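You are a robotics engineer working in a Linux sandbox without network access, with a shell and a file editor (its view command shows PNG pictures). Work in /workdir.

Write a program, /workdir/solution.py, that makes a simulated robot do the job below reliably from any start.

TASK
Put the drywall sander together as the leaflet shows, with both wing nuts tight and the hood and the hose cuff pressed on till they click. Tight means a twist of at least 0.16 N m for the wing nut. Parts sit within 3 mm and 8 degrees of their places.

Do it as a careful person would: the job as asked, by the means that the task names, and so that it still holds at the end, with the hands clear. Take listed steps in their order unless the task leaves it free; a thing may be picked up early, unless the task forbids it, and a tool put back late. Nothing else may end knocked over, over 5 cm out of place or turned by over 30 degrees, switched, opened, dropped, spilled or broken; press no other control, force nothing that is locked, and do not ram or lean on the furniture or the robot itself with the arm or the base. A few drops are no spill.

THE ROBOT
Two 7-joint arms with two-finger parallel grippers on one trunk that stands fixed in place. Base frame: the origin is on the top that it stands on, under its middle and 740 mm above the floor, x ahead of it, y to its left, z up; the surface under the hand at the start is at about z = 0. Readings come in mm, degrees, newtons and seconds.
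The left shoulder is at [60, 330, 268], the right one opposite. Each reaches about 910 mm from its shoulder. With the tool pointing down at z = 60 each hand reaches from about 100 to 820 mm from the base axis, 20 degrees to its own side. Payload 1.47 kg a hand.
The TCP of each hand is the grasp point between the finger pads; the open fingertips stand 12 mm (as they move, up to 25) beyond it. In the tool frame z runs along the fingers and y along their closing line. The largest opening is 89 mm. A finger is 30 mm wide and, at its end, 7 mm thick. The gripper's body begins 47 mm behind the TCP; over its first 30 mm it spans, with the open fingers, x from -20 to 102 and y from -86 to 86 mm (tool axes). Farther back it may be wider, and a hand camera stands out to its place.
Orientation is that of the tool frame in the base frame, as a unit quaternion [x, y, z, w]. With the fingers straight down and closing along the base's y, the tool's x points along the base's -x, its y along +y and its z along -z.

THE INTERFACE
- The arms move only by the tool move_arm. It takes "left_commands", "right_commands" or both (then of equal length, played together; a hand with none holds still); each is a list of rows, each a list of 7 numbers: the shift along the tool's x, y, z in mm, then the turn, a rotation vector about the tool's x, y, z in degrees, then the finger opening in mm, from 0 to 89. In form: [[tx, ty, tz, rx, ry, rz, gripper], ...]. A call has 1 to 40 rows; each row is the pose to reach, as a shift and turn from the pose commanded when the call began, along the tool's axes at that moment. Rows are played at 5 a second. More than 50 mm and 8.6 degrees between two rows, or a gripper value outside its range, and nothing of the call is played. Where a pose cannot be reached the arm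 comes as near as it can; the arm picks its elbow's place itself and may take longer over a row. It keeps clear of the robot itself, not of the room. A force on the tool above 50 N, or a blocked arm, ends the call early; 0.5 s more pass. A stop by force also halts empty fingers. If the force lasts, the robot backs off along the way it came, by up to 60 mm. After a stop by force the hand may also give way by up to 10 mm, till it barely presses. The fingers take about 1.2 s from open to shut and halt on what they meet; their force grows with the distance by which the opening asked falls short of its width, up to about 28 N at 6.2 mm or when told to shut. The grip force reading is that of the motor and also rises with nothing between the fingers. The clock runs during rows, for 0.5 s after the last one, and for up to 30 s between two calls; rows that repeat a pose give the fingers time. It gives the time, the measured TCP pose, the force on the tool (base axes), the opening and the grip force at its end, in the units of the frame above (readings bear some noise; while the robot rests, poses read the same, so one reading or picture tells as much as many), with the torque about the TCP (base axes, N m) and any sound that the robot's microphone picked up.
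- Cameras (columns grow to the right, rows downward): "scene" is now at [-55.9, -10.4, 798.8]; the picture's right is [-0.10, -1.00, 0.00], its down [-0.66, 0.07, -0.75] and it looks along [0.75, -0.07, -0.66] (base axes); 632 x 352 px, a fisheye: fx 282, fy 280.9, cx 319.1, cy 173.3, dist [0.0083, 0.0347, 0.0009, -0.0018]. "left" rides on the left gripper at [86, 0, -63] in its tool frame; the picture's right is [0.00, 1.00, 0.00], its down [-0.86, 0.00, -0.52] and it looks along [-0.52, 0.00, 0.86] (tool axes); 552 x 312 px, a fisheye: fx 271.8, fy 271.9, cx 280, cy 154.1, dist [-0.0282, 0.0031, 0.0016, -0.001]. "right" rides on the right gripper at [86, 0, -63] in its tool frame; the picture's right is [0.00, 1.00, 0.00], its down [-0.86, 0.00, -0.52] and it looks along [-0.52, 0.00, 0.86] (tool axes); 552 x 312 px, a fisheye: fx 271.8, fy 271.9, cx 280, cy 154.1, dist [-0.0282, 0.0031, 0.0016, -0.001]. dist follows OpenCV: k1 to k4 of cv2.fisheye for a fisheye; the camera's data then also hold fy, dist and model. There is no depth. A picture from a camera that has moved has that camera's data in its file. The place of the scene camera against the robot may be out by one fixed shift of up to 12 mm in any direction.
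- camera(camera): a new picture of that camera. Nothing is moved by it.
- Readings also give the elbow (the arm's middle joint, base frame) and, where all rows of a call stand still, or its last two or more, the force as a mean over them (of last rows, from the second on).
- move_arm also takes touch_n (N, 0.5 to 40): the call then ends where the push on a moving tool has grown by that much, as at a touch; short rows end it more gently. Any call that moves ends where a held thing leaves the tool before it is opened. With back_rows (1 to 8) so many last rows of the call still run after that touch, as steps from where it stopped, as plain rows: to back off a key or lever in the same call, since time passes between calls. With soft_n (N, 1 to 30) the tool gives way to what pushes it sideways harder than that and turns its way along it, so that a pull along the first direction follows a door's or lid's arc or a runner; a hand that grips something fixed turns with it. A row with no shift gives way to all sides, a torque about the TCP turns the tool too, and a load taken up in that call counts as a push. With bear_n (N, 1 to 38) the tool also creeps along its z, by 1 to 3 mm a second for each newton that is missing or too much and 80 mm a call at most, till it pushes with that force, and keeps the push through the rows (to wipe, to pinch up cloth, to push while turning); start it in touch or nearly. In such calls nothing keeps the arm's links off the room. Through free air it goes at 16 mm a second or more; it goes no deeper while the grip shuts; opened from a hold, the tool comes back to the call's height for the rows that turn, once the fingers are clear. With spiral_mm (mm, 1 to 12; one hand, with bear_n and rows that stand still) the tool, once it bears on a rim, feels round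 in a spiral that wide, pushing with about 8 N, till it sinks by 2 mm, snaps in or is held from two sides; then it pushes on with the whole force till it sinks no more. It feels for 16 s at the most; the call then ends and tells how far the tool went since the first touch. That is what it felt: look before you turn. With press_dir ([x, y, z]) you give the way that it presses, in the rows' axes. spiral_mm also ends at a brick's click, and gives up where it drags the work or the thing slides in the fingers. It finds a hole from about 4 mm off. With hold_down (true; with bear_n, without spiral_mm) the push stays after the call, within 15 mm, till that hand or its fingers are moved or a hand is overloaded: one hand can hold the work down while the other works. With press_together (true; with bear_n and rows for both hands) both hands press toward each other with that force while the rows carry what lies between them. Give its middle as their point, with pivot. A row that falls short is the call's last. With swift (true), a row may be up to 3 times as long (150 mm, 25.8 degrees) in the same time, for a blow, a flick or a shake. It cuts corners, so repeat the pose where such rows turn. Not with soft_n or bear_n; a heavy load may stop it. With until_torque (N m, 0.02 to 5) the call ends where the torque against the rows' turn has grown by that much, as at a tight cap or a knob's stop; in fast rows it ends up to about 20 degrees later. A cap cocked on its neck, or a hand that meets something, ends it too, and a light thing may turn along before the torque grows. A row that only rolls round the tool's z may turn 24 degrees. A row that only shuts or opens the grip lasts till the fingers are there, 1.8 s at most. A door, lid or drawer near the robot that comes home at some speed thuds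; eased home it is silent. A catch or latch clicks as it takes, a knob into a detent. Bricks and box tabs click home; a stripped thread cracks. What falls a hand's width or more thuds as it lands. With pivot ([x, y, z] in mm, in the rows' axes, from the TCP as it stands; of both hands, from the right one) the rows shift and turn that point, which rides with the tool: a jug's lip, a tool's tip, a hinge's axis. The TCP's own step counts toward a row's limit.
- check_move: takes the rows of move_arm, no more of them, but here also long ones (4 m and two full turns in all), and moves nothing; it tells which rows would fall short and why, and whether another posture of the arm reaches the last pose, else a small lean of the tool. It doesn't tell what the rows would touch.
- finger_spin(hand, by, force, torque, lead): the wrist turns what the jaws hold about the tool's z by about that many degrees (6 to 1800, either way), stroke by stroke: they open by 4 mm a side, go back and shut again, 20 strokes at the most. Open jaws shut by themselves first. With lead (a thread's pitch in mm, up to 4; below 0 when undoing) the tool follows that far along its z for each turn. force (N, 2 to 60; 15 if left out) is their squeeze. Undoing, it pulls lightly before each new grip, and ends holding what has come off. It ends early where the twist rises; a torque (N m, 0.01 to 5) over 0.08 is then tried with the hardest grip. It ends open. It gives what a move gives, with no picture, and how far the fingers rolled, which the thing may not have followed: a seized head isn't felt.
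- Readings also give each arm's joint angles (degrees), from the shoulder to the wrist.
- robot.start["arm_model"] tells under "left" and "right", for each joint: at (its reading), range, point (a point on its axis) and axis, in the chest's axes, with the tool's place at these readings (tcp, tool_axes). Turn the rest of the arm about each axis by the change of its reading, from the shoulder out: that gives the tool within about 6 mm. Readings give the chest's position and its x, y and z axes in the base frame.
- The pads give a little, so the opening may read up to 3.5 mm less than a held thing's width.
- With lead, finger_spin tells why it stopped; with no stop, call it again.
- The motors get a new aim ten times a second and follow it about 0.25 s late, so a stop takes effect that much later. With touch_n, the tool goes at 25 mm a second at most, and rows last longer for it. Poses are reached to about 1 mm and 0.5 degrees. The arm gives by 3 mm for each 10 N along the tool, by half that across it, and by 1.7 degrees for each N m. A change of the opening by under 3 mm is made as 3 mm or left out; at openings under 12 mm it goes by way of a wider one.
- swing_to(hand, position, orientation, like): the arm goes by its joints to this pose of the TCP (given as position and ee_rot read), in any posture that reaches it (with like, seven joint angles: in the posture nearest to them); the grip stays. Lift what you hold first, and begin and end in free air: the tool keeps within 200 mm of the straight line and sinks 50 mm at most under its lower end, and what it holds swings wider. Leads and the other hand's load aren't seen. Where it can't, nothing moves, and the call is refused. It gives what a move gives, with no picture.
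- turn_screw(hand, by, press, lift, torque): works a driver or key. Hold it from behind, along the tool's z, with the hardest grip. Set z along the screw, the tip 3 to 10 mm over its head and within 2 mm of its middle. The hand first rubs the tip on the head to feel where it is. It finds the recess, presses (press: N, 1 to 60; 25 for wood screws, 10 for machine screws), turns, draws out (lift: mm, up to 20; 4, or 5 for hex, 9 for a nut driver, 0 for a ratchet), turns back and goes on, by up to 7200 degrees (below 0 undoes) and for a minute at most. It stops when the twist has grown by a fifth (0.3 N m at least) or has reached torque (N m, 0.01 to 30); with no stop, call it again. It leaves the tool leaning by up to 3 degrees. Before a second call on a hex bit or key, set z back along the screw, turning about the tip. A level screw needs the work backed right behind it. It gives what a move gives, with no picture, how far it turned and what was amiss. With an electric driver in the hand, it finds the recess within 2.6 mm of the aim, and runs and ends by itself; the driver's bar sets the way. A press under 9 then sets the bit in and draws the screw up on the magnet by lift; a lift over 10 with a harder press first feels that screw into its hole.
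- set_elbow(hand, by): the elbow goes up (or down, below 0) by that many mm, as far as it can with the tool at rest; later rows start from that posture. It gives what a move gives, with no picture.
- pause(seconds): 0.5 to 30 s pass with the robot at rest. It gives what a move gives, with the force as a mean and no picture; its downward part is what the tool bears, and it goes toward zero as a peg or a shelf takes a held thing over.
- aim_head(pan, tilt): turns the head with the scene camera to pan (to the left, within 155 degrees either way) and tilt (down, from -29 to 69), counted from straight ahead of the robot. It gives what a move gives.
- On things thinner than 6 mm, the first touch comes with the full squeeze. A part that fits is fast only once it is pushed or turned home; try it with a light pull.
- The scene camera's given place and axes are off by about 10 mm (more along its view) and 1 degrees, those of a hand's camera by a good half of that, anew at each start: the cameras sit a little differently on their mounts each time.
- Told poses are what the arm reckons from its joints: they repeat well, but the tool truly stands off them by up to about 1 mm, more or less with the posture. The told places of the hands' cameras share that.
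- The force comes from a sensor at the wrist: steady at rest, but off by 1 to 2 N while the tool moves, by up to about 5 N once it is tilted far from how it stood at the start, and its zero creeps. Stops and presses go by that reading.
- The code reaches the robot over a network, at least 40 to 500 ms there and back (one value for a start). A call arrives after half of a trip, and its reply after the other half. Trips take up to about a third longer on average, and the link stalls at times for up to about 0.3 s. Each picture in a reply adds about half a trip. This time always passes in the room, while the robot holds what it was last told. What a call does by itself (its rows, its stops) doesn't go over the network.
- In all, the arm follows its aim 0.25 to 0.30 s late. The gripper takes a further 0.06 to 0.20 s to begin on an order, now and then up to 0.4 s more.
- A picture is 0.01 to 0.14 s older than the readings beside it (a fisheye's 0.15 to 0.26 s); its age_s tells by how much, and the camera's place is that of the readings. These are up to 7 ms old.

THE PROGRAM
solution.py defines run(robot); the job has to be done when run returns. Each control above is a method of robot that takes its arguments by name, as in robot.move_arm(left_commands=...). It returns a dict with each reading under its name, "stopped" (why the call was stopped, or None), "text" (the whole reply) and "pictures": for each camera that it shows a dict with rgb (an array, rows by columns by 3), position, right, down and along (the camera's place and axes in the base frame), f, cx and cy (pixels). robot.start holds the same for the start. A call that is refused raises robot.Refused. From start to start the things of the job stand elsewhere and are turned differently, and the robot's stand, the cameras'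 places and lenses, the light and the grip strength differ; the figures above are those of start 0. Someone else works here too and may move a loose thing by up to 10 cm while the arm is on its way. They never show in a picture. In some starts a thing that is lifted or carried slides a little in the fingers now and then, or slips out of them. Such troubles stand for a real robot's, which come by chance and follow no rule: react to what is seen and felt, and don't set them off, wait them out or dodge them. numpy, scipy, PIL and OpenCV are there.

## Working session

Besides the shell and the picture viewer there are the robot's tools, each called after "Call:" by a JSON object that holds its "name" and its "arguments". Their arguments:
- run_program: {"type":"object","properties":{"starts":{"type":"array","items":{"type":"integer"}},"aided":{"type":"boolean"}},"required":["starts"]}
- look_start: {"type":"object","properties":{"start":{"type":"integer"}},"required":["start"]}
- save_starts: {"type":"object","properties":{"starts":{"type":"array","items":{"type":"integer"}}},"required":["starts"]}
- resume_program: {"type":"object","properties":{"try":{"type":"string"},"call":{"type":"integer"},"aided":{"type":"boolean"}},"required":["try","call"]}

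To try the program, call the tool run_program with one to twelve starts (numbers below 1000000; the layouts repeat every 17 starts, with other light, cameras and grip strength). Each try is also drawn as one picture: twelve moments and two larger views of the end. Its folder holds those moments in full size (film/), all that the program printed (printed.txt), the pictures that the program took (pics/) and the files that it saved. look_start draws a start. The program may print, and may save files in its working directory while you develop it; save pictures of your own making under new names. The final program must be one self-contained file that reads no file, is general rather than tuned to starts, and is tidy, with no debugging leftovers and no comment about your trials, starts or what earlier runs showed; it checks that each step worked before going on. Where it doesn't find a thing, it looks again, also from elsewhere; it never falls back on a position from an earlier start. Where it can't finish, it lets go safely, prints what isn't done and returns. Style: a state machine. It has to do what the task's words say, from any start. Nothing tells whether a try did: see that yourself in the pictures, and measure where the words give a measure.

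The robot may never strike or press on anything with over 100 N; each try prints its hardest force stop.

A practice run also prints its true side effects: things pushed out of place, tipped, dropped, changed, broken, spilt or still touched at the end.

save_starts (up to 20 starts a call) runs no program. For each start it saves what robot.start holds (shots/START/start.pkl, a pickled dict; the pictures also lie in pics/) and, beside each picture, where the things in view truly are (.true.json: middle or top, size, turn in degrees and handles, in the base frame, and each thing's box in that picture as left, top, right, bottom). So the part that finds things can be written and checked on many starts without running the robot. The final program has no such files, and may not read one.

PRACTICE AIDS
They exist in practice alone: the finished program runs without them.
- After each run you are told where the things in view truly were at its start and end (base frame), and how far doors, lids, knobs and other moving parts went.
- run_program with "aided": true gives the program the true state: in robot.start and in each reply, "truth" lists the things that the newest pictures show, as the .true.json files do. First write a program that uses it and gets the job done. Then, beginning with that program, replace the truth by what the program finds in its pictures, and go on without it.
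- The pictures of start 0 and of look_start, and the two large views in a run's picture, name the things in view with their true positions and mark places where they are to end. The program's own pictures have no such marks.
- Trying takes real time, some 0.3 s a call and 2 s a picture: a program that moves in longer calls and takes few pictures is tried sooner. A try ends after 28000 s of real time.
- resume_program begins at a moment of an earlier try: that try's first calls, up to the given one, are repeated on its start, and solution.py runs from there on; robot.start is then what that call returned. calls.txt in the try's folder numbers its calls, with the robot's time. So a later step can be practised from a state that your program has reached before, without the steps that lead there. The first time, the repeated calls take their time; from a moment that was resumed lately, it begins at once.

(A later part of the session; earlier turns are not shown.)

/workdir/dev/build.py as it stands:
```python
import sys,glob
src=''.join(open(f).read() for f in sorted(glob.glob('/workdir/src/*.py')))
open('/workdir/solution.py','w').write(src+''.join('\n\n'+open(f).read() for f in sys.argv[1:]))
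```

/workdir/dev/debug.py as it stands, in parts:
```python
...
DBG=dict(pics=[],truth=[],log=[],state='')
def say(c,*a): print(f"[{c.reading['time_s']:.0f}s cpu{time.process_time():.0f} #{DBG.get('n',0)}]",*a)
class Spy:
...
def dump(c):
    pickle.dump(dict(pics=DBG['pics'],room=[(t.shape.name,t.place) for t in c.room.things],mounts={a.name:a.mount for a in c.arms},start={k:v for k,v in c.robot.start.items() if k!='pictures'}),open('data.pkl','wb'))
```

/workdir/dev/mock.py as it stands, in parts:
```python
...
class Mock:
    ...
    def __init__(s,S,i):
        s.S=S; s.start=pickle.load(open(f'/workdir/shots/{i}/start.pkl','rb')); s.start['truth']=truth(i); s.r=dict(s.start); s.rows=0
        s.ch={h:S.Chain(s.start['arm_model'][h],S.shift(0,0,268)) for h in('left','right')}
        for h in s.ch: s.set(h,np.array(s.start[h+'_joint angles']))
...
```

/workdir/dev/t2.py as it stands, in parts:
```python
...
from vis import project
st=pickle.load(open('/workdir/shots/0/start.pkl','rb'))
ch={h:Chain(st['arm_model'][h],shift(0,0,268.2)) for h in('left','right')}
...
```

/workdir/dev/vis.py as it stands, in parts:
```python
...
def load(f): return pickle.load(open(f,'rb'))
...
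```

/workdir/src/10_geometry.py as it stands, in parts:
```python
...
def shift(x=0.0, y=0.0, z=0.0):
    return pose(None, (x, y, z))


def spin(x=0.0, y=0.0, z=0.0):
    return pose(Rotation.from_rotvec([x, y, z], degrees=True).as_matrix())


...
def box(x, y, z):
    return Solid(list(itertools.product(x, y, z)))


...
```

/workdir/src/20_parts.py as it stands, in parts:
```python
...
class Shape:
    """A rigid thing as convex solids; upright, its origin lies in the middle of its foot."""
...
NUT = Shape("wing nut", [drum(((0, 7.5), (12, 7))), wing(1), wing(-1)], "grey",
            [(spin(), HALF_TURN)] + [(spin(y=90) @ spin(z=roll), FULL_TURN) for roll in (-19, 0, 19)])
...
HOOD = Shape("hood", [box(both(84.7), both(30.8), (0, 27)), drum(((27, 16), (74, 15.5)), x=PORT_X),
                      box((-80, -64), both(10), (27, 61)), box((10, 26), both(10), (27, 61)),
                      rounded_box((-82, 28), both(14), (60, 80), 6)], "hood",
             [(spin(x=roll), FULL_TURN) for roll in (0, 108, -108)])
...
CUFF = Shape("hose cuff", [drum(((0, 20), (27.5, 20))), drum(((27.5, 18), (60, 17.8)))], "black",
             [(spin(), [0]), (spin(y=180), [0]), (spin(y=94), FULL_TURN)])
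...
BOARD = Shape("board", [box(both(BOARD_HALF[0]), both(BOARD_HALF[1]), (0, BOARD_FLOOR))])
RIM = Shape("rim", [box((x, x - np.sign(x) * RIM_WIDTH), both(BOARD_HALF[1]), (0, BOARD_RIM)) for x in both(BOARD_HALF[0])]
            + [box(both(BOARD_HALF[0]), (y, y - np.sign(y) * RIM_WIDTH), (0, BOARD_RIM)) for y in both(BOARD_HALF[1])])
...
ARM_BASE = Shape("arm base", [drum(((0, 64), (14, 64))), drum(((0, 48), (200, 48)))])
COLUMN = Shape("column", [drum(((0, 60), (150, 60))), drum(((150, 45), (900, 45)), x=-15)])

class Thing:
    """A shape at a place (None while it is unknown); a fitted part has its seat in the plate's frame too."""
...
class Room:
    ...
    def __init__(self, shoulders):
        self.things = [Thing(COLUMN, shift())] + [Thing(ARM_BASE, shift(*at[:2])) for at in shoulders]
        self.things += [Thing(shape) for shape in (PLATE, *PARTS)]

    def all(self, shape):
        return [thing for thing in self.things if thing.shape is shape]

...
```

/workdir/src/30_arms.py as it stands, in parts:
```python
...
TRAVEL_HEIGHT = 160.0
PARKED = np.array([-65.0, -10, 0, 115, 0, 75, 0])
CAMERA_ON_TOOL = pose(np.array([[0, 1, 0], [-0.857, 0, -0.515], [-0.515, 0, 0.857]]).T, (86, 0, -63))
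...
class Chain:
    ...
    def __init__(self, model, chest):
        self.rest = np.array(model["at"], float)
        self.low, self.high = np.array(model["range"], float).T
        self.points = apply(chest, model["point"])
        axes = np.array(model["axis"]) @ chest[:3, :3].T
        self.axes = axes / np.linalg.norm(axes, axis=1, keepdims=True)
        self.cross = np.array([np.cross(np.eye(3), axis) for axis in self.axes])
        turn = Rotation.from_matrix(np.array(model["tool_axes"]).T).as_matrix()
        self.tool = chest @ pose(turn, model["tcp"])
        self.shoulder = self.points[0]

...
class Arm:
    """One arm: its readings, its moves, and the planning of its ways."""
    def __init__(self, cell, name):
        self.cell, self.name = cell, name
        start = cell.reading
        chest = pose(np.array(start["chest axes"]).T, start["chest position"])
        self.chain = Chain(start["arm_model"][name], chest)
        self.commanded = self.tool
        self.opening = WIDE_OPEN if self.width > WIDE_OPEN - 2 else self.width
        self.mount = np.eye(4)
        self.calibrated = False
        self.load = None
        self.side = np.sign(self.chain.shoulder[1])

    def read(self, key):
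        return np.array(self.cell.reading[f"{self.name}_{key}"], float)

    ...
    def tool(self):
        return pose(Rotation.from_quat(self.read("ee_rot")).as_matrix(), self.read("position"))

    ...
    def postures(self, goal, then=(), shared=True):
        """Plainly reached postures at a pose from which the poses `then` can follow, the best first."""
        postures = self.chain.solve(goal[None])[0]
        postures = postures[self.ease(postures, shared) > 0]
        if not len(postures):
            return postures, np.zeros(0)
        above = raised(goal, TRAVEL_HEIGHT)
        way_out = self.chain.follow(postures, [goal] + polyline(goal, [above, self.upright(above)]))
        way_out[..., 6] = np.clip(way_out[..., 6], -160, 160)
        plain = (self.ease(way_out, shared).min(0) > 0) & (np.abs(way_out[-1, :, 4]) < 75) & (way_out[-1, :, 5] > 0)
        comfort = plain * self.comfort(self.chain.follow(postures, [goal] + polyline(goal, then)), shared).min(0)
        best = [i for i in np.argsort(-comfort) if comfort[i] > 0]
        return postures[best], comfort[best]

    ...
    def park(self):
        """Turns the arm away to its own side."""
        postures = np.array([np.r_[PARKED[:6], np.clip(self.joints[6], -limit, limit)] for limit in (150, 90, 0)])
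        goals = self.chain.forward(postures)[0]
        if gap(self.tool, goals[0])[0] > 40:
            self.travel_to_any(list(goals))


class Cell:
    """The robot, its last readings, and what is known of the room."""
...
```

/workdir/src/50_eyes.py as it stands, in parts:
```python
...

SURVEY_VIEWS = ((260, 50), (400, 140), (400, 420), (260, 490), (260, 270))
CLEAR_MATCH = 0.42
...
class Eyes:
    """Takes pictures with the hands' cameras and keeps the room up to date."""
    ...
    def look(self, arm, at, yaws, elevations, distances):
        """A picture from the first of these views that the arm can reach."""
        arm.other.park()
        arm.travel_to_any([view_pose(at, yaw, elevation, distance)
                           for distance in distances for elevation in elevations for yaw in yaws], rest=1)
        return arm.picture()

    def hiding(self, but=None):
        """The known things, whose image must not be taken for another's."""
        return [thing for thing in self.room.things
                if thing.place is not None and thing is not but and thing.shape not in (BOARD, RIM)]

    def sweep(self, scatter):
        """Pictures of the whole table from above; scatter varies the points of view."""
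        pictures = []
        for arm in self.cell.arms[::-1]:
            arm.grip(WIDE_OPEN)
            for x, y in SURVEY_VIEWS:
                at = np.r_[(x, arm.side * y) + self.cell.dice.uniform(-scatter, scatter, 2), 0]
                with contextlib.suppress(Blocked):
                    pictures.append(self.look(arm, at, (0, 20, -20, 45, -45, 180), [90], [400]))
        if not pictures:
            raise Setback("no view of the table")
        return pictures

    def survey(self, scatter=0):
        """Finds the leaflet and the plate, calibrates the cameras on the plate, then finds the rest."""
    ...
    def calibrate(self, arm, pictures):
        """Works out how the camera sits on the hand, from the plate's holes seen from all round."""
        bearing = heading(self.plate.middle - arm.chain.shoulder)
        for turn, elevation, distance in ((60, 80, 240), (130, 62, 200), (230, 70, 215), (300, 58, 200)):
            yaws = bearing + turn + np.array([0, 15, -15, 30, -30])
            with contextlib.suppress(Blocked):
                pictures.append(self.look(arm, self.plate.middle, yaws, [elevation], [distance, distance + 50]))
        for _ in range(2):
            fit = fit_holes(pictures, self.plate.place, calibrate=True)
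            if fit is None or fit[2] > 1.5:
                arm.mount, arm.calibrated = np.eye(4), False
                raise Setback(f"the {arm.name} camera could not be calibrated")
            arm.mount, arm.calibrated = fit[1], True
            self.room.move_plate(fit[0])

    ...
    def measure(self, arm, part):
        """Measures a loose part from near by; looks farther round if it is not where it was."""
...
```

```bash
cd /workdir; export OMP_NUM_THREADS=1; python3 - <<'E'
import re,pickle
s=pickle.load(open('shots/0/start.pkl','rb')); print(s['arm_model']['left']['range'])
def sub(f,a,b):
    t=open(f).read(); assert t.count(a)==1,(f,a,t.count(a)); open(f,'w').write(t.replace(a,b))
sub('src/20_parts.py','''COLUMN = Shape(''','''OVERHEAD = Shape("space of the panel lift", [box((495, 1500), (-100, 1200), (525, 1200))])
COLUMN = Shape(''')
sub('src/20_parts.py','''        self.things = [Thing(COLUMN, shift())] + [Thing(ARM_BASE, shift(*at[:2])) for at in shoulders]
''','''        self.things = [Thing(COLUMN, shift()), Thing(OVERHEAD, shift())]
        self.things += [Thing(ARM_BASE, shift(*at[:2])) for at in shoulders]
''')
sub('src/30_arms.py','''np.array(model["range"], float).T
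''','''(np.array(model["range"], float) + (JOINT_RESERVE, -JOINT_RESERVE)).T
''')
sub('src/30_arms.py','''PARKED = ''','''JOINT_RESERVE = 12.0
PARKED = ''')
sub('src/30_arms.py','''np.clip(way_out[..., 6], -160, 160)''','''np.clip(way_out[..., 6], -150, 150)''')
sub('src/30_arms.py','''for limit in (150, 90, 0)''','''for limit in (120, 60, 0)''')
sub('src/50_eyes.py','''SURVEY_VIEWS = ((260, 50), (400, 140), (400, 420), (260, 490), (260, 270))''','''SURVEY_VIEWS = ((70, 350), (35, 480), (35, 320), (-5, 340), (-45, 320))''')
sub('src/50_eyes.py','''            for x, y in SURVEY_VIEWS:
                at = np.r_[(x, arm.side * y) + self.cell.dice.uniform(-scatter, scatter, 2), 0]
                with contextlib.suppress(Blocked):
                    pictures.append(self.look(arm, at, (0, 20, -20, 45, -45, 180), [90], [400]))
''','''            for inward, reach in SURVEY_VIEWS:
                bearing = -arm.side * inward
                at = arm.chain.shoulder + reach * spin(z=bearing)[:3, 0] + self.cell.dice.uniform(-scatter, scatter, 3)
                yaws = bearing + np.array([180, 150, 210, 100, 260])
                with contextlib.suppress(Blocked):
                    pictures.append(self.look(arm, at * (1, 1, 0), yaws, (90, 80), [400]))
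''')
sub('src/50_eyes.py','''not in (BOARD, RIM)]

    def sweep''','''not in (BOARD, RIM, OVERHEAD)]

    def sweep''')
sub('src/50_eyes.py','''((60, 80, 240), (130, 62, 200), (230, 70, 215), (300, 58, 200))''','''((50, 80, 240), (120, 62, 200), (240, 70, 215), (310, 58, 200))''')
E
cat > dev/y1.py <<'E'
def run(robot):
    c=Cell(Spy(robot)); e=Eyes(c); bad=[]
    try:
        DBG['state']='survey'; e.survey(); say(c,'surveyed',[t.shape.name for t in c.room.things if t.place is None],len(c.room.all(BOARD)))
        for part in c.room.all(NUT)+[p for p in c.room.all(HOOD)+c.room.all(CUFF) if p.place is not None and (p.shape is CUFF or p.place[2,2]<.5)]:
            if part.place is None: continue
            DBG['state']=part.shape.name; arm=min(c.arms,key=lambda a:np.linalg.norm(a.chain.shoulder-part.middle))
            try: e.measure(arm,part)
            except Setback as s: print('SETBACK',s)
    except Setback as s: print('FAILED',s)
    finally: dump(c); print('swings',DBG.get('swings'))
E
cat > /tmp/m.py <<'E'
def run(robot):
    c=Cell(Spy(robot)); e=Eyes(c)
    Arm.picture=lambda a:print('  ',a.name[0],a.tool[:3,3],a.joints) or 1
    e.sweep(0); print(DBG.get('swings'))
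E
python3 dev/build.py dev/debug.py /tmp/m.py; sed -i 's/s.r=dict(s.start); s.rows=0/s.start["text"]=""; s.r=dict(s.start); s.rows=0/' dev/mock.py; timeout 300 python3 dev/mock.py 0 1 6 9 14 2>&1 | tail -70
```

```text
[[-175.0, 175.0], [-116.0, 118.0], [-175.0, 175.0], [-3.0, 181.0], [-175.0, 175.0], [-95.0, 178.0], [-175.0, 175.0]]
== 0
   r [165.4 -39.9 301.8] [ 33.9 -69.2  25.2 158.7  39.   61.4 -31.3]
   r [419.3 -78.4 301.9] [  1.4 -33.7  30.4 142.9  29.6  38.3 -21.8]
   r [ 281.  -150.1  301.7] [  3.8 -76.8  34.4 157.4  27.1  65.2  12.5]
   r [ 364.9 -336.1  301.7] [-27.5 -65.7  30.1 156.5  15.8  57.3  22.8]
   r [ 275.7 -516.5  301.6] [-25.4 -60.3   1.3 157.6 -25.   64.1  57.8]
   l [165.7  39.6 301.7] [ 20.2 -75.4  31.1 157.   49.7  71.  -40.5]
   l [419.5  78.1 301.6] [-15.8 -40.9  43.5 141.1  45.1  45.7 -32.9]
   l [304.8 183.6 301.6] [ -1.4 -60.9   9.4 156.2  37.1  71.4 -68.8]
   l [361.4 376.9 301.6] [-24.5 -55.3   0.4 155.6  26.9  61.1 -58.5]
   l [246.5 545.5 301.7] [-51.4 -61.8 -10.4 158.4  13.3  60.4 -47.5]
1
33.4 s
== 1
   r [165.9 -40.1 302. ] [ 32.5 -69.6  25.8 158.5  40.1  62.2 -32.3]
   r [419.6 -78.5 302.2] [ -0.2 -34.1  31.7 142.7  30.9  38.8 -22.8]
   r [ 281.2 -150.2  301.9] [  2.7 -77.4  34.8 157.3  28.2  65.7  11.5]
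   r [ 365.  -336.1  301.8] [-28.6 -66.2  30.8 156.4  17.   57.6  21.8]
   r [ 275.6 -516.5  301.6] [-25.4 -60.3   1.2 157.6 -25.   64.2  57.8]
   l [165.6  39.8 302.1] [ 13.4 -79.3  32.9 156.3  54.2  76.9 -44.5]
   l [419.5  78.3 301.9] [-24.3 -46.7  48.5 140.2  53.1  51.6 -38.4]
   l [304.8 183.8 301.8] [ -9.  -62.1  13.6 155.5  41.7  75.6 -73.3]
   l [361.5 377.  301.7] [-31.6 -55.4   5.3 155.1  32.2  63.9 -63.2]
   l [246.6 545.6 301.7] [-57.3 -60.9  -6.3 158.1  18.7  61.8 -52.2]
2
31.0 s
== 6
   r [165.6 -39.9 301.6] [ 45.4 -65.2  18.4 159.8  28.1  55.3 -22.4]
   r [419.4 -78.3 301.6] [ 15.6 -30.5  18.  143.8  16.9  35.2 -12.5]
   r [ 281.  -150.1  301.6] [ 13.7 -71.1  29.2 158.2  16.4  61.2  21.9]
   r [ 364.9 -336.   301.6] [-17.4 -61.2  23.1 156.9   4.1  55.6  32.5]
   r [ 275.6 -516.4  301.6] [-44.  -62.9  14.2 158.6  -7.9  59.5  42.9]
   l [165.5  39.8 301.7] [ -0.9 -88.5  34.7 154.8  62.3  90.4 -51.6]
   l [419.4  78.3 301.6] [ -7.  -36.6  37.1 142.2  37.1  41.3 -27.3]
   l [304.7 183.8 301.6] [  6.2 -60.3   4.7 156.9  31.9  67.8 -64.1]
   l [361.3 377.1 301.6] [-17.6 -55.7  -4.6 156.1  21.1  58.8 -53.6]
   l [246.4 545.6 301.6] [-45.6 -63.  -14.5 158.6   7.5  59.5 -42.6]
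5
35.6 s
== 9
   r [165.2 -39.4 301.6] [ 33.7 -69.1  25.4 158.5  39.2  61.5 -31.4]
   r [419.1 -78.  301.7] [  1.2 -33.7  30.7 142.9  29.7  38.4 -21.8]
   r [ 280.8 -149.8  301.7] [  3.7 -76.8  34.5 157.3  27.2  65.3  12.4]
   r [ 364.7 -335.8  301.7] [-27.6 -65.7  30.3 156.5  15.9  57.4  22.7]
   r [ 275.5 -516.4  301.6] [-25.3 -60.3   1.3 157.6 -24.9  64.2  57.8]
   l [166.1  39.9 301.9] [ 46.8 -64.8  17.4 159.9  26.6  54.6 -21.2]
   l [419.8  78.5 302.1] [ 17.3 -30.2  16.4 143.8  15.4  34.9 -11.4]
   l [305.  183.9 301.8] [ 27.  -61.5  -9.3 158.3  14.8  60.7 -48.9]
   l [361.5 377.2 301.7] [  1.  -59.1 -18.5 156.9   3.   55.5 -38.4]
   l [246.6 545.7 301.6] [-29.5 -68.3 -25.6 158.5  -9.9  59.8 -27.6]
6
31.0 s
== 14
   r [165.8 -40.  301.6] [ 17.6 -77.   31.9 156.8  51.6  73.2 -42.1]
   r [419.6 -78.4 301.9] [-19.1 -43.1  45.6 140.8  48.4  47.8 -35.2]
   r [ 281.2 -150.1  301.7] [ -9.1 -85.6  38.6 155.9  39.3  73.3   1.2]
   r [ 365.1 -336.   301.7] [-40.1 -73.1  37.2 155.3  29.9  62.5  10.7]
   r [ 275.7 -516.4  301.6] [-25.4 -60.3   1.3 157.6 -24.9  64.2  57.8]
   l [165.7  39.9 301.6] [ 38.6 -67.3  22.6 159.1  34.7  58.7 -27.8]
   l [419.5  78.3 301.6] [  7.2 -32.1  25.4 143.3  24.3  36.8 -17.9]
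   l [304.8 183.8 301.6] [ 18.3 -60.5  -3.3 157.8  22.5  63.2 -55.6]
   l [361.4 377.1 301.6] [ -6.7 -57.2 -12.6 156.7  11.   56.3 -45.1]
   l [246.5 545.6 301.6] [-36.3 -65.7 -21.  158.7  -2.3  59.1 -34.1]
10
33.6 s
```

```bash
cd /workdir; export OMP_NUM_THREADS=1; sed -i 's/yaws, (90, 80), \[400\]/yaws, (80, 70), [400]/; s/^SURVEY_VIEWS = .*/SURVEY_VIEWS = ((68, 340), (35, 430), (35, 300), (-5, 310), (-45, 300))/' src/50_eyes.py; python3 dev/build.py dev/debug.py /tmp/m.py; timeout 500 python3 dev/mock.py 0 1 2 3 4 5 6 7 8 9 10 11 12 13 14 15 16 2>&1 | awk 'NR<14 || !/^   [rl] /' | tr '\n' ' ' | sed 's/==/\n==/g'; python3 dev/build.py dev/debug.py dev/y1.py
```

```text
== 0    r [191.6  -3.9 304.4] [ 31.2 -48.8  27.8 145.7  29.4  60.9 -24.3]    r [421.8 -76.7 304.5] [  5.1 -25.7  26.1 133.5  16.4  49.6 -12.5]    r [ 315.3 -151.3  304.3] [ 11.3 -54.7  16.9 151.1  20.1  62.4 -17.4]    r [ 380.5 -358.1  304.3] [-14.2 -49.9   6.9 150.7   7.8  58.2  -6.7]    r [ 280.5 -550.5  304.2] [-39.6 -52.1  -4.  151.8  -4.6  59.2   4. ]    l [191.9   3.6 304.3] [ 20.4 -53.3  34.2 144.6  37.7  65.9 -31.3]    l [422.   76.4 304.2] [ -8.7 -29.3  37.4 132.8  25.3  52.1 -19.2]    l [315.5 151.  304.2] [  0.8 -57.5  23.6 150.3  28.5  66.  -24.9]    l [380.6 357.9 304.2] [-24.7 -51.3  14.6 150.2  16.6  59.9 -14.2]    l [280.6 550.3 304.2] [-49.8 -52.    3.6 151.8   4.2  59.2  -3.6] None 31.4 s 
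== 1 None 29.2 s 
== 2 None 29.2 s 
== 3 None 31.2 s 
== 4 None 29.2 s 
== 5    blocked: no clear way for the right arm [  13.1   19.6   26.    88.1   -8.8   74.2 -139.8] [191.9  -3.8 304.2] [19.5 -7.9  0. ] -112.00000000000001    blocked: no clear way for the right arm [  13.1   19.6   26.    88.1   -8.8   74.2 -139.8] [196.7  -7.4 304.2] [ 12.9 -16.5   0. ] -142.00000000000003    blocked: no clear way for the right arm [  13.1   19.6   26.    88.1   -8.8   74.2 -139.8] [185.8  -3.  304.2] [20.8  2.9 -0. ] -82.00000000000001    blocked: no clear way for the right arm [  13.1   19.6   26.    88.1   -8.8   74.2 -139.8] [199.  -17.1 304.2] [ -4.4 -20.5   0. ] 168.0    blocked: no clear way for the right arm [  13.1   19.6   26.    88.1   -8.8   74.2 -139.8] [177.5  -8.4 304.2] [11.1 17.8 -0. ] -32.0    blocked: no clear way for the right arm [  13.1   19.6   26.    88.1   -8.8   74.2 -139.8] [422.  -76.5 304.2] [ 12.  -17.2   0. ] -145.0    blocked: no clear way for the right arm [  13.1   19.6   26.    88.1   -8.8   74.2 -139.8] [424.  -82.2 304.2] [  1.8 -20.9   0. ] -175.00000000000003    blocked: no clear way for the right arm [  13.1   19.6   26.    88.1   -8.8   74.2 -139.8] [417.3 -72.6 304.2] [19.  -8.9  0. ] -114.99999999999997    blocked: no clear way for the right arm [  13.1   19.6   26.    88.1   -8.8   74.2 -139.8] [420.6 -91.6 304.2] [-14.8 -14.8   0. ] 135.0    blocked: no clear way for the right arm [  13.1   19.6   26.    88.1   -8.8   74.2 -139.8] [407.4 -72.6 304.2] [19.   8.9 -0. ] -64.99999999999999    blocked: no clear way for the right arm [  13.1   19.6   26.    88.1   -8.8   74.2 -139.8] [ 315.5 -151.1  304.2] [ 12.  -17.2   0. ] -145.0    blocked: no clear way for the right arm [  13.1   19.6   26.    88.1   -8.8   74.2 -139.8] [ 317.6 -156.8  304.2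] [  1.8 -20.9   0. ] -175.00000000000003    blocked: no clear way for the right arm [  13.1   19.6   26.    88.1   -8.8   74.2 -139.8] [ 310.8 -147.2  304.2] [19.  -8.9  0. ] -114.99999999999997    blocked: no clear way for the right arm [  13.1   19.6   26.    88.1   -8.8   74.2 -139.8] [ 314.2 -166.1  304.2] [-14.8 -14.8   0. ] 135.0    blocked: no clear way for the right arm [  13.1   19.6   26.    88.1   -8.8   74.2 -139.8] [ 300.9 -147.2  304.2] [19.   8.9 -0. ] -64.99999999999999    blocked: no clear way for the right arm [  13.1   19.6   26.    88.1   -8.8   74.2 -139.8] [ 380.6 -357.9  304.2] [ -1.8 -20.9   0. ] 175.0    blocked: no clear way for the right arm [  13.1   19.6   26.    88.1   -8.8   74.2 -139.8] [ 378.6 -363.7  304.2] [-12.  -17.2   0. ] 145.0    blocked: no clear way for the right arm [  13.1   19.6   26.    88.1   -8.8   74.2 -139.8] [ 379.6 -351.9  304.2] [  8.9 -19.    0. ] -155.00000000000003    blocked: no clear way for the right arm [  13.1   19.6   26.    88.1   -8.8   74.2 -139.8] [ 369.9 -368.6  304.2] [-20.9  -1.8   0. ] 95.0    blocked: no clear way for the right arm [  13.1   19.6   26.    88.1   -8.8   74.2 -139.8] [ 372.  -345.6  304.2] [20.3 -5.4  0. ] -105.00000000000001    blocked: no clear way for the right arm [  13.1   19.6   26.    88.1   -8.8   74.2 -139.8] [ 280.5 -550.3  304.2] [-14.8 -14.8   0. ] 135.0    blocked: no clear way for the right arm [  13.1   19.6   26.    88.1   -8.8   74.2 -139.8] [ 275.3 -553.4  304.2] [-20.3  -5.4   0. ] 105.00000000000001    blocked: no clear way for the right arm [  13.1   19.6   26.    88.1   -8.8   74.2 -139.8] [ 283.6 -545.1  304.2] [ -5.4 -20.3   0. ] 165.0    blocked: no clear way for the right arm [  13.1   19.6   26.    88.1   -8.8   74.2 -139.8] [ 265.5 -551.7  304.2] [-17.2  12.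    0. ] 55.00000000000001    blocked: no clear way for the right arm [  13.1   19.6   26.    88.1   -8.8   74.2 -139.8] [ 281.9 -535.3  304.2] [ 12.  -17.2   0. ] -145.0    blocked: no clear way for the right arm [  13.1   19.6   26.    88.1   -8.8   74.2 -139.8] [ 240.9 -717.5  305.1] [-0. -0.  0.] -125.00391455157586    blocked: no clear way for the right arm [  13.1   19.6   26.    88.1   -8.8   74.2 -139.8] [ 240.9 -717.6  305.1] [-0. -0.  0.] 174.99608544828706    blocked: no clear way for the right arm [  13.1   19.6   26.    88.1   -8.8   74.2 -139.8] [ 240.9 -717.6  305.1] [-0. -0.  0.] 114.99608544812594    blocked: no clear way for the right arm [  13.1   19.6   26.    88.1   -8.8   74.2 -139.8] [ 240.9 -717.5  305.1] [-0. -0.  0.] -125.00391455157586    blocked: no clear way for the right arm [  13.1   19.6   26.    88.1   -8.8   74.2 -139.8] [ 240.9 -717.6  305.1] [-0. -0.  0.] 174.99608544828706    blocked: no clear way for the right arm [  13.1   19.6   26.    88.1   -8.8   74.2 -139.8] [ 240.9 -717.6  305.1] [-0. -0.  0.] 114.99608544812594    blocked: no clear way for the right arm [  13.1   19.6   26.    88.1   -8.8   74.2 -139.8] [ 240.9 -717.5  305.1] [-0. -0.  0.] -125.00391455157586    blocked: no clear way for the right arm [  13.1   19.6   26.    88.1   -8.8   74.2 -139.8] [ 240.9 -717.6  305.1] [-0. -0.  0.] 174.99608544828706    blocked: no clear way for the right arm [  13.1   19.6   26.    88.1   -8.8   74.2 -139.8] [ 240.9 -717.6  305.1] [-0. -0.  0.] 114.99608544812594    blocked: no clear way for the right arm [  13.1   19.6   26.    88.1   -8.8   74.2 -139.8] [ 240.9 -717.5  305.1] [-0. -0.  0.] -125.00391455157586    blocked: no clear way for the right arm [  13.1   19.6   26.    88.1   -8.8   74.2 -139.8] [ 240.9 -717.6  305.1] [-0. -0.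  0.] 174.99608544828706    blocked: no clear way for the right arm [  13.1   19.6   26.    88.1   -8.8   74.2 -139.8] [ 240.9 -717.6  305.1] [-0. -0.  0.] 114.99608544812594    blocked: no clear way for the right arm [  13.1   19.6   26.    88.1   -8.8   74.2 -139.8] [ 240.9 -717.5  305.1] [-0. -0.  0.] -125.00391455157586    blocked: no clear way for the right arm [  13.1   19.6   26.    88.1   -8.8   74.2 -139.8] [ 240.9 -717.6  305.1] [-0. -0.  0.] 174.99608544828706    blocked: no clear way for the right arm [  13.1   19.6   26.    88.1   -8.8   74.2 -139.8] [ 240.9 -717.6  305.1] [-0. -0.  0.] 114.99608544812594 Traceback (most recent call last):   File "/workdir/dev/mock.py", line 39, in <module>     m=Mock(S,i); print('
==',i); S.run(m); print(m.rows/5,'s')                                 ~~~~~^^^   File "/workdir/solution.py", line 1662, in run     e.sweep(0); print(DBG.get('swings'))     ~~~~~~~^^^   File "/workdir/solution.py", line 1459, in sweep     raise Setback("no view of the table") solution.Setback: no view of the table 
```

Call:
{"name": "run_program", "arguments": {"starts": [1,2,3,4,6,7,8,9], "aided": true}}

```text
start 1: the program ran to its end; ended at 130 s after 95 calls; force stops 0; side effects: none; picture: runs/039_start1/film.png
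truly, at the start (base frame, mm): sander plate middle [276.0, 95.0, 17.0], turned -132.0 degrees; clamp bar middle [351.0, -158.0, 11.0], turned -89.0 degrees; dust grid middle [254.0, 382.0, 17.0], turned -85.0 degrees; clamp bar middle [353.0, -228.0, 11.0], turned -89.0 degrees; suction ring middle [402.0, -292.0, 15.0], turned 82.0 degrees; wing nut middle [147.0, -211.0, 8.0], turned -49.0 degrees; sander hood middle [358.0, 391.0, 46.0], turned -85.0 degrees; wing nut middle [206.0, -276.0, 13.0], turned -85.0 degrees; hose cuff middle [277.0, -320.0, 26.0], turned 20.0 degrees; sander hood board middle [313.0, 387.0, 6.0], turned -85.0 degrees; sander leaflet middle [569.0, 93.0, 133.0], turned -87.0 degrees; sander parts board middle [308.0, -229.0, 6.0], turned -89.0 degrees
truly, at the end (base frame, mm): sander plate middle [276.0, 95.0, 17.0], turned -132.0 degrees; clamp bar middle [351.0, -158.0, 11.0], turned -89.0 degrees; dust grid middle [254.0, 382.0, 17.0], turned -85.0 degrees; clamp bar middle [353.0, -228.0, 11.0], turned -89.0 degrees; suction ring middle [402.0, -292.0, 15.0], turned 82.0 degrees; wing nut middle [147.0, -211.0, 8.0], turned -49.0 degrees; sander hood middle [358.0, 391.0, 46.0], turned -85.0 degrees; wing nut middle [206.0, -276.0, 13.0], turned -85.0 degrees; hose cuff middle [277.0, -320.0, 26.0], turned 20.0 degrees; sander parts board middle [308.0, -229.0, 6.0], turned -89.0 degrees; orange crew t-shirt middle [142.0, 793.0, 44.0], its own corners (two of the hem, then the upper outer ends) [[48.0, 785.0, 3.0], [153.0, 812.0, 2.0], [62.0, 664.0, 12.0], [73.0, 852.0, 1.0]], the middle of its top edge [252.0, 761.0, 4.0], 12% lying open
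[57s cpu5 #49] mount left [-3.3  6.4  7.3] [0.41, -0.54, -0.39] rms 0.30 9
[87s cpu7 #71] mount right [-3.9 -1.6  1.5] [0.42, 0.05, 0.65] rms 0.25 9
[87s cpu16 #71] surveyed [] 2
SETBACK the right arm reaches none of the poses asked
SETBACK the right arm reaches none of the poses asked
[130s cpu17 #95] measured r hose cuff [ 278.4 -318.8   25.9] yaw -153.3 tilt 94 err [ 1.4  1.2 -0.1] true yaw 20.0 tilt 94 match 0.94
swings 9

start 2: the program ran to its end; ended at 146 s after 89 calls; force stops 0; side effects: none; picture: runs/039_start2/film.png
truly, at the start (base frame, mm): sander plate middle [271.0, 117.0, 17.0], turned -170.0 degrees; clamp bar middle [361.0, -193.0, 11.0], turned 175.0 degrees; dust grid middle [258.0, 317.0, 17.0], turned -111.0 degrees; clamp bar middle [351.0, -267.0, 11.0], turned -86.0 degrees; suction ring middle [280.0, -207.0, 15.0], turned -134.0 degrees; wing nut middle [177.0, -320.0, 8.0], turned -118.0 degrees; sander hood middle [357.0, 361.0, 46.0], turned -86.0 degrees; wing nut middle [216.0, -283.0, 14.0], turned -162.0 degrees; hose cuff middle [248.0, -357.0, 26.0], turned 18.0 degrees; sander leaflet middle [582.0, 30.0, 133.0], turned -89.0 degrees; sander hood board middle [313.0, 358.0, 6.0], turned -86.0 degrees; sander parts board middle [306.0, -270.0, 6.0], turned -86.0 degrees; finishing trowel middle [820.0, -300.0, 174.0], turned -90.0 degrees
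truly, at the end (base frame, mm): sander plate middle [271.0, 117.0, 17.0], turned -170.0 degrees; clamp bar middle [361.0, -193.0, 11.0], turned 175.0 degrees; dust grid middle [258.0, 317.0, 17.0], turned -111.0 degrees; clamp bar middle [351.0, -267.0, 11.0], turned -86.0 degrees; suction ring middle [280.0, -207.0, 15.0], turned -134.0 degrees; wing nut middle [177.0, -320.0, 8.0], turned -118.0 degrees; sander hood middle [357.0, 361.0, 46.0], turned -86.0 degrees; wing nut middle [216.0, -283.0, 14.0], turned -162.0 degrees; hose cuff middle [248.0, -357.0, 26.0], turned 18.0 degrees; sander parts board middle [306.0, -270.0, 6.0], turned -86.0 degrees; orange crew t-shirt middle [142.0, 793.0, 44.0], its own corners (two of the hem, then the upper outer ends) [[48.0, 785.0, 3.0], [152.0, 812.0, 2.0], [61.0, 664.0, 12.0], [73.0, 852.0, 1.0]], the middle of its top edge [252.0, 761.0, 4.0], 12% lying open
[64s cpu5 #47] mount left [-3.5  3.4  8.5] [-0.38, 0.08, 0.17] rms 0.32 9
[97s cpu6 #67] mount right [ 1.6 -2.4 -1. ] [-0.7, -0.94, 0.13] rms 0.25 9
[97s cpu16 #67] surveyed [] 2
[128s cpu18 #79] measured r wing nut [ 216.8 -283.    13.1] yaw 39.5 tilt 98 err [ 0.8  0.  -0.9] true yaw -162.0 tilt 90 match 0.92
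   posture off [ -9.6 -71.3  42.2 158.4  12.2  97.5 108.8] [  2.9 -62.8  33.8 159.    5.1  95.5 120.9]
SETBACK the right arm reaches none of the poses asked
[145s cpu18 #89] measured r hose cuff [ 248.2 -358.    25.8] yaw -148.0 tilt 94 err [ 0.2 -1.  -0.2] true yaw 18.0 tilt 94 match 0.89
swings 7

start 3: the program ran to its end; ended at 164 s after 113 calls; force stops 0; side effects: none; picture: runs/039_start3/film.png
truly, at the start (base frame, mm): sander plate middle [292.0, 183.0, 17.0], turned 69.0 degrees; clamp bar middle [297.0, -78.0, 11.0], turned -87.0 degrees; dust grid middle [200.0, 475.0, 17.0], turned -90.0 degrees; clamp bar middle [301.0, -148.0, 11.0], turned -87.0 degrees; suction ring middle [270.0, -212.0, 15.0], turned -109.0 degrees; wing nut middle [121.0, -211.0, 8.0], turned -145.0 degrees; sander hood middle [316.0, 441.0, 32.0], turned 88.0 degrees; wing nut middle [195.0, -118.0, 14.0], turned -149.0 degrees; hose cuff middle [209.0, -227.0, 36.0], turned -87.0 degrees; sander leaflet middle [515.0, 114.0, 133.0], turned -85.0 degrees; sander hood board middle [260.0, 475.0, 6.0], turned -90.0 degrees; sander parts board middle [256.0, -150.0, 6.0], turned -87.0 degrees
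truly, at the end (base frame, mm): sander plate middle [292.0, 183.0, 17.0], turned 69.0 degrees; clamp bar middle [297.0, -78.0, 11.0], turned -87.0 degrees; dust grid middle [200.0, 475.0, 17.0], turned -90.0 degrees; clamp bar middle [301.0, -148.0, 11.0], turned -87.0 degrees; suction ring middle [270.0, -212.0, 15.0], turned -109.0 degrees; wing nut middle [121.0, -211.0, 8.0], turned -145.0 degrees; sander hood middle [316.0, 441.0, 32.0], turned 88.0 degrees; wing nut middle [213.0, -170.0, 13.0], turned -76.0 degrees; hose cuff middle [209.0, -227.0, 36.0], turned -87.0 degrees; sander parts board middle [256.0, -150.0, 6.0], turned -87.0 degrees; orange crew t-shirt middle [92.0, 893.0, 44.0], its own corners (two of the hem, then the upper outer ends) [[-2.0, 885.0, 3.0], [103.0, 912.0, 2.0], [12.0, 764.0, 12.0], [24.0, 952.0, 1.0]], the middle of its top edge [202.0, 861.0, 4.0], 12% lying open; sander hood board middle [260.0, 475.0, 6.0], turned -90.0 degrees
[58s cpu5 #45] mount left [ 1.7 -7.3  8.9] [-0.96, -0.4, 0.05] rms 0.22 8
[86s cpu6 #64] mount right [-4.5  1.8  0.4] [-0.47, 0.18, 0.14] rms 0.27 9
[86s cpu18 #64] surveyed [] 2
[111s cpu20 #76] SEEK [ 195.1 -117.3   13.6] ['wing nut [ 213.4 -169.5   13.6] yaw 92.0 tilt 93 err [0.4 0.5 0.6] true yaw -76.0 tilt 90']
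   blocked: no clear way for the right arm [ -59.5   28.3  106.5  122.6   -7.9   92.  -139.1] [ 202.9 -132.3   88.2] [-27.9  -7.9   0. ] 105.78961078113434
   blocked: no clear way for the right arm [ -73.2   35.4  111.5  142.8  -16.8   79.3 -138.6] [ 214.1 -166.7  153. ] [-14.5   3.7   0. ] 75.79506733631844
[120s cpu25 #82] measured r wing nut [ 213.5 -169.5   13.1] yaw 90.6 tilt 93 err [0.5 0.5 0.1] true yaw -76.0 tilt 90 match 0.94
SETBACK the right arm reaches none of the poses asked
[145s cpu28 #97] measured l hood [315.4 440.   31.6] yaw 88.5 tilt 108 err [-0.6 -1.  -0.4] true yaw 88.0 tilt 108 match 0.67
[164s cpu29 #113] measured r hose cuff [ 209.1 -226.3   36.1] yaw 5.8 tilt 0 err [0.1 0.7 0.1] true yaw -87.0 tilt 0 match 0.88
swings 8

start 4: the program ran to its end; ended at 127 s after 95 calls; force stops 0; side effects: none; picture: runs/039_start4/film.png
truly, at the start (base frame, mm): sander plate middle [253.0, 145.0, 17.0], turned -160.0 degrees; clamp bar middle [315.0, -75.0, 11.0], turned -85.0 degrees; dust grid middle [259.0, 465.0, 17.0], turned -87.0 degrees; clamp bar middle [389.0, -80.0, 11.0], turned -180.0 degrees; suction ring middle [325.0, -197.0, 15.0], turned -132.0 degrees; wing nut middle [156.0, -150.0, 8.0], turned -52.0 degrees; sander hood middle [363.0, 471.0, 46.0], turned -87.0 degrees; wing nut middle [228.0, -94.0, 13.0], turned 27.0 degrees; hose cuff middle [257.0, -183.0, 26.0], turned 42.0 degrees; sander leaflet middle [571.0, 105.0, 133.0], turned -92.0 degrees; sander parts board middle [310.0, -135.0, 6.0], turned -90.0 degrees; sander hood board middle [319.0, 468.0, 6.0], turned -87.0 degrees; finishing trowel middle [820.0, -200.0, 174.0], turned -90.0 degrees
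truly, at the end (base frame, mm): sander plate middle [253.0, 145.0, 17.0], turned -160.0 degrees; clamp bar middle [315.0, -75.0, 11.0], turned -85.0 degrees; dust grid middle [259.0, 465.0, 17.0], turned -87.0 degrees; clamp bar middle [389.0, -80.0, 11.0], turned -180.0 degrees; suction ring middle [325.0, -197.0, 15.0], turned -132.0 degrees; wing nut middle [156.0, -150.0, 8.0], turned -52.0 degrees; sander hood middle [363.0, 471.0, 46.0], turned -87.0 degrees; wing nut middle [228.0, -94.0, 13.0], turned 27.0 degrees; hose cuff middle [257.0, -183.0, 26.0], turned 42.0 degrees; sander parts board middle [310.0, -135.0, 6.0], turned -90.0 degrees; orange crew t-shirt middle [142.0, 893.0, 44.0], its own corners (two of the hem, then the upper outer ends) [[48.0, 885.0, 3.0], [153.0, 912.0, 2.0], [62.0, 764.0, 12.0], [74.0, 952.0, 1.0]], the middle of its top edge [252.0, 861.0, 4.0], 12% lying open; sander hood board middle [319.0, 468.0, 6.0], turned -87.0 degrees; sander leaflet middle [571.0, 105.0, 133.0], turned -92.0 degrees
[51s cpu5 #46] mount left [ 1.4  1.3 -1.3] [0.65, 0.14, 0.13] rms 0.26 8
[80s cpu7 #68] mount right [-3.4 -5.3  3.9] [0.2, 0.02, -0.26] rms 0.37 9
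[80s cpu15 #68] surveyed [] 2
SETBACK the right arm reaches none of the poses asked
[109s cpu17 #81] measured r wing nut [ 156.9 -148.3    7.1] yaw 119.3 tilt 96 err [ 0.9  1.7 -0.9] true yaw -52.0 tilt 90 match 0.89
[127s cpu18 #95] measured r hose cuff [ 257.5 -181.7   25.9] yaw -35.1 tilt 94 err [ 0.5  1.3 -0.1] true yaw 42.0 tilt 94 match 0.97
swings 12

start 6: the program ran to its end; ended at 136 s after 99 calls; force stops 0; side effects: none; picture: runs/039_start6/film.png
truly, at the start (base frame, mm): sander plate middle [255.0, -156.0, 17.0], turned 126.0 degrees; clamp bar middle [344.0, -405.0, 11.0], turned -92.0 degrees; dust grid middle [254.0, 179.0, 17.0], turned -96.0 degrees; clamp bar middle [359.0, -478.0, 11.0], turned -97.0 degrees; suction ring middle [360.0, -554.0, 15.0], turned -97.0 degrees; wing nut middle [186.0, -438.0, 7.0], turned 87.0 degrees; sander hood middle [358.0, 167.0, 46.0], turned -96.0 degrees; wing nut middle [239.0, -432.0, 14.0], turned 168.0 degrees; hose cuff middle [276.0, -546.0, 26.0], turned -68.0 degrees; sander leaflet middle [566.0, 7.0, 133.0], turned -91.0 degrees; sander hood board middle [313.0, 172.0, 6.0], turned -96.0 degrees
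truly, at the end (base frame, mm): sander plate middle [255.0, -156.0, 17.0], turned 126.0 degrees; clamp bar middle [344.0, -405.0, 11.0], turned -92.0 degrees; dust grid middle [254.0, 179.0, 17.0], turned -96.0 degrees; clamp bar middle [359.0, -478.0, 11.0], turned -97.0 degrees; suction ring middle [360.0, -554.0, 15.0], turned -97.0 degrees; wing nut middle [186.0, -438.0, 7.0], turned 87.0 degrees; sander hood middle [358.0, 167.0, 46.0], turned -96.0 degrees; wing nut middle [239.0, -432.0, 14.0], turned 168.0 degrees; hose cuff middle [276.0, -546.0, 26.0], turned -68.0 degrees; sander parts board middle [314.0, -473.0, 6.0], turned -97.0 degrees; orange crew t-shirt middle [142.0, 593.0, 44.0], its own corners (two of the hem, then the upper outer ends) [[48.0, 585.0, 3.0], [152.0, 612.0, 2.0], [61.0, 464.0, 12.0], [73.0, 652.0, 1.0]], the middle of its top edge [252.0, 561.0, 4.0], 12% lying open
   check: (row 6: the arm would meet the robot's body; short by 10.0 mm and 3.0 degrees; another posture of the arm reaches the last pose)
   check: (row 5: the arm would meet the robot's body; short by 10.0 mm and 3.0 degrees; another posture of the arm reaches the last pose)
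   check: (row 5: the arm would meet the robot's body; short by 10.0 mm and 3.0 degrees; another posture of the arm reaches the last pose)
[67s cpu6 #57] mount left [ 1.2 -0.3  0.5] [0.23, 0.02, 0.15] rms 0.35 9
[88s cpu7 #71] mount right [ 3.5 -4.9  5.3] [-0.34, -0.19, 0.47] rms 0.21 8
[88s cpu19 #71] surveyed [] 2
[107s cpu20 #77] measured r wing nut [ 238.4 -431.4   13.1] yaw -18.3 tilt 95 err [-0.6  0.6 -0.9] true yaw 168.0 tilt 90 match 0.91
   blocked: no clear way for the right arm [  16.8  -49.1  -43.5  158.2  -27.4   79.4 -153.2] [ 217.1 -454.   142.2] [13.7 25.6 -0. ] -28.20449157668199
[125s cpu22 #88] measured r wing nut [ 185.1 -436.3    7.1] yaw -84.7 tilt 92 err [-0.9  1.7  0.1] true yaw 87.0 tilt 90 match 0.93
[135s cpu23 #99] measured r hose cuff [ 274.9 -544.7   25.8] yaw 106.1 tilt 94 err [-1.1  1.3 -0.2] true yaw -68.0 tilt 94 match 0.96
swings 9

start 7: the program ran to its end; ended at 74 s after 57 calls; force stops 0; side effects: none; picture: runs/039_start7/film.png
truly, at the start (base frame, mm): sander plate middle [222.0, -103.0, 17.0], turned -89.0 degrees; clamp bar middle [226.0, -338.0, 11.0], turned -104.0 degrees; dust grid middle [200.0, 225.0, 17.0], turned -90.0 degrees; clamp bar middle [298.0, -399.0, 11.0], turned -83.0 degrees; suction ring middle [317.0, -472.0, 15.0], turned -83.0 degrees; wing nut middle [130.0, -469.0, 9.0], turned -174.0 degrees; sander hood middle [305.0, 225.0, 46.0], turned -90.0 degrees; wing nut middle [194.0, -422.0, 14.0], turned -140.0 degrees; hose cuff middle [212.0, -485.0, 36.0], turned -83.0 degrees; sander leaflet middle [515.0, -96.0, 133.0], turned -89.0 degrees
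truly, at the end (base frame, mm): sander plate middle [222.0, -103.0, 17.0], turned -89.0 degrees; clamp bar middle [226.0, -338.0, 11.0], turned -104.0 degrees; dust grid middle [200.0, 225.0, 17.0], turned -90.0 degrees; clamp bar middle [298.0, -399.0, 11.0], turned -83.0 degrees; suction ring middle [317.0, -472.0, 15.0], turned -83.0 degrees; wing nut middle [130.0, -469.0, 9.0], turned -174.0 degrees; sander hood middle [305.0, 225.0, 46.0], turned -90.0 degrees; wing nut middle [194.0, -422.0, 14.0], turned -140.0 degrees; hose cuff middle [212.0, -485.0, 36.0], turned -83.0 degrees; sander leaflet middle [515.0, -96.0, 133.0], turned -89.0 degrees; sander hood board middle [260.0, 225.0, 6.0], turned -90.0 degrees; sander parts board middle [254.0, -404.0, 6.0], turned -83.0 degrees
   check: (row 7: the arm would meet the robot's body; short by 23.0 mm and 8.0 degrees; another posture of the arm reaches the last pose)
   check: (row 6: the arm would meet the robot's body; short by 23.0 mm and 8.0 degrees; another posture of the arm reaches the last pose)
   check: (row 6: the arm would meet the robot's body; short by 23.0 mm and 8.0 degrees; another posture of the arm reaches the last pose)
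FAILED the left camera could not be calibrated
swings 3

start 8: the program ran to its end; ended at 91 s after 70 calls; force stops 0; side effects: none; picture: runs/039_start8/film.png
truly, at the start (base frame, mm): sander plate middle [233.0, 83.0, 17.0], turned -166.0 degrees; clamp bar middle [298.0, -176.0, 11.0], turned -84.0 degrees; dust grid middle [206.0, 340.0, 17.0], turned -88.0 degrees; clamp bar middle [306.0, -245.0, 11.0], turned -84.0 degrees; suction ring middle [358.0, -296.0, 15.0], turned -163.0 degrees; wing nut middle [203.0, -213.0, 14.0], turned -67.0 degrees; sander hood middle [322.0, 373.0, 32.0], turned 85.0 degrees; wing nut middle [187.0, -282.0, 14.0], turned -72.0 degrees; hose cuff middle [266.0, -314.0, 26.0], turned 101.0 degrees; sander leaflet middle [515.0, 48.0, 133.0], turned -91.0 degrees; sander parts board middle [261.0, -250.0, 6.0], turned -84.0 degrees; sander hood board middle [266.0, 342.0, 6.0], turned -88.0 degrees; finishing trowel middle [770.0, -300.0, 174.0], turned -90.0 degrees
truly, at the end (base frame, mm): sander plate middle [233.0, 83.0, 17.0], turned -166.0 degrees; clamp bar middle [298.0, -176.0, 11.0], turned -84.0 degrees; dust grid middle [206.0, 340.0, 17.0], turned -88.0 degrees; clamp bar middle [306.0, -245.0, 11.0], turned -84.0 degrees; suction ring middle [358.0, -296.0, 15.0], turned -163.0 degrees; wing nut middle [203.0, -213.0, 14.0], turned -67.0 degrees; sander hood middle [322.0, 373.0, 32.0], turned 85.0 degrees; wing nut middle [187.0, -282.0, 14.0], turned -72.0 degrees; hose cuff middle [266.0, -314.0, 26.0], turned 101.0 degrees; sander hood board middle [266.0, 342.0, 6.0], turned -88.0 degrees; sander leaflet middle [515.0, 48.0, 133.0], turned -91.0 degrees; orange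 crew t-shirt middle [92.0, 793.0, 44.0], its own corners (two of the hem, then the upper outer ends) [[-2.0, 785.0, 3.0], [103.0, 812.0, 2.0], [12.0, 664.0, 12.0], [23.0, 852.0, 1.0]], the middle of its top edge [202.0, 761.0, 4.0], 12% lying open; sander parts board middle [261.0, -250.0, 6.0], turned -84.0 degrees
[64s cpu5 #52] mount left [-1.8  2.2  5. ] [-0.2, 0.14, -0.68] rms 0.23 9
FAILED the right camera could not be calibrated
swings 4

start 9: the program ran to its end; ended at 151 s after 102 calls; force stops 0; side effects: none; picture: runs/039_start9/film.png
truly, at the start (base frame, mm): sander plate middle [260.0, 81.0, 17.0], turned -110.0 degrees; clamp bar middle [416.0, -144.0, 11.0], turned -89.0 degrees; dust grid middle [312.0, 469.0, 17.0], turned -87.0 degrees; clamp bar middle [417.0, -214.0, 11.0], turned -89.0 degrees; suction ring middle [408.0, -294.0, 15.0], turned 116.0 degrees; wing nut middle [329.0, -166.0, 14.0], turned 180.0 degrees; sander hood middle [448.0, 487.0, 32.0], turned 91.0 degrees; wing nut middle [206.0, -144.0, 8.0], turned -82.0 degrees; hose cuff middle [324.0, -291.0, 36.0], turned -89.0 degrees; sander leaflet middle [621.0, 91.0, 133.0], turned -89.0 degrees; sander parts board middle [372.0, -215.0, 6.0], turned -89.0 degrees; sander hood board middle [372.0, 472.0, 6.0], turned -87.0 degrees
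truly, at the end (base frame, mm): sander plate middle [260.0, 81.0, 17.0], turned -110.0 degrees; clamp bar middle [416.0, -144.0, 11.0], turned -89.0 degrees; dust grid middle [312.0, 469.0, 17.0], turned -87.0 degrees; clamp bar middle [417.0, -214.0, 11.0], turned -89.0 degrees; suction ring middle [408.0, -294.0, 15.0], turned 116.0 degrees; wing nut middle [329.0, -166.0, 14.0], turned 180.0 degrees; sander hood middle [448.0, 487.0, 32.0], turned 91.0 degrees; wing nut middle [206.0, -144.0, 8.0], turned -82.0 degrees; hose cuff middle [324.0, -291.0, 36.0], turned -89.0 degrees; sander parts board middle [372.0, -215.0, 6.0], turned -89.0 degrees; orange crew t-shirt middle [192.0, 843.0, 44.0], its own corners (two of the hem, then the upper outer ends) [[98.0, 835.0, 3.0], [203.0, 862.0, 2.0], [112.0, 714.0, 12.0], [123.0, 902.0, 1.0]], the middle of its top edge [302.0, 811.0, 4.0], 12% lying open; sander hood board middle [372.0, 472.0, 6.0], turned -87.0 degrees
[56s cpu5 #47] mount left [-3.  1.  0.] [0.2, 0.07, 0.02] rms 0.25 9
[86s cpu6 #66] mount right [3.2 3.6 2.4] [0.12, -0.38, -0.64] rms 0.27 9
[86s cpu16 #66] surveyed [] 2
[108s cpu17 #73] measured r wing nut [ 207.  -143.8    7.1] yaw 72.7 tilt 94 err [ 1.   0.2 -0.9] true yaw -82.0 tilt 90 match 0.8
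[114s cpu18 #79] measured r wing nut [ 330.5 -165.9   13.1] yaw 46.0 tilt 92 err [ 1.5  0.1 -0.9] true yaw 180.0 tilt 90 match 0.88
[130s cpu20 #90] measured l hood [447.4 487.6  32.3] yaw 90.4 tilt 108 err [-0.6  0.6  0.3] true yaw 91.0 tilt 108 match 0.65
[151s cpu21 #102] measured r hose cuff [ 325.1 -291.3   36.1] yaw -3.4 tilt 0 err [ 1.1 -0.3  0.1] true yaw -89.0 tilt 0 match 0.85
swings 5
```

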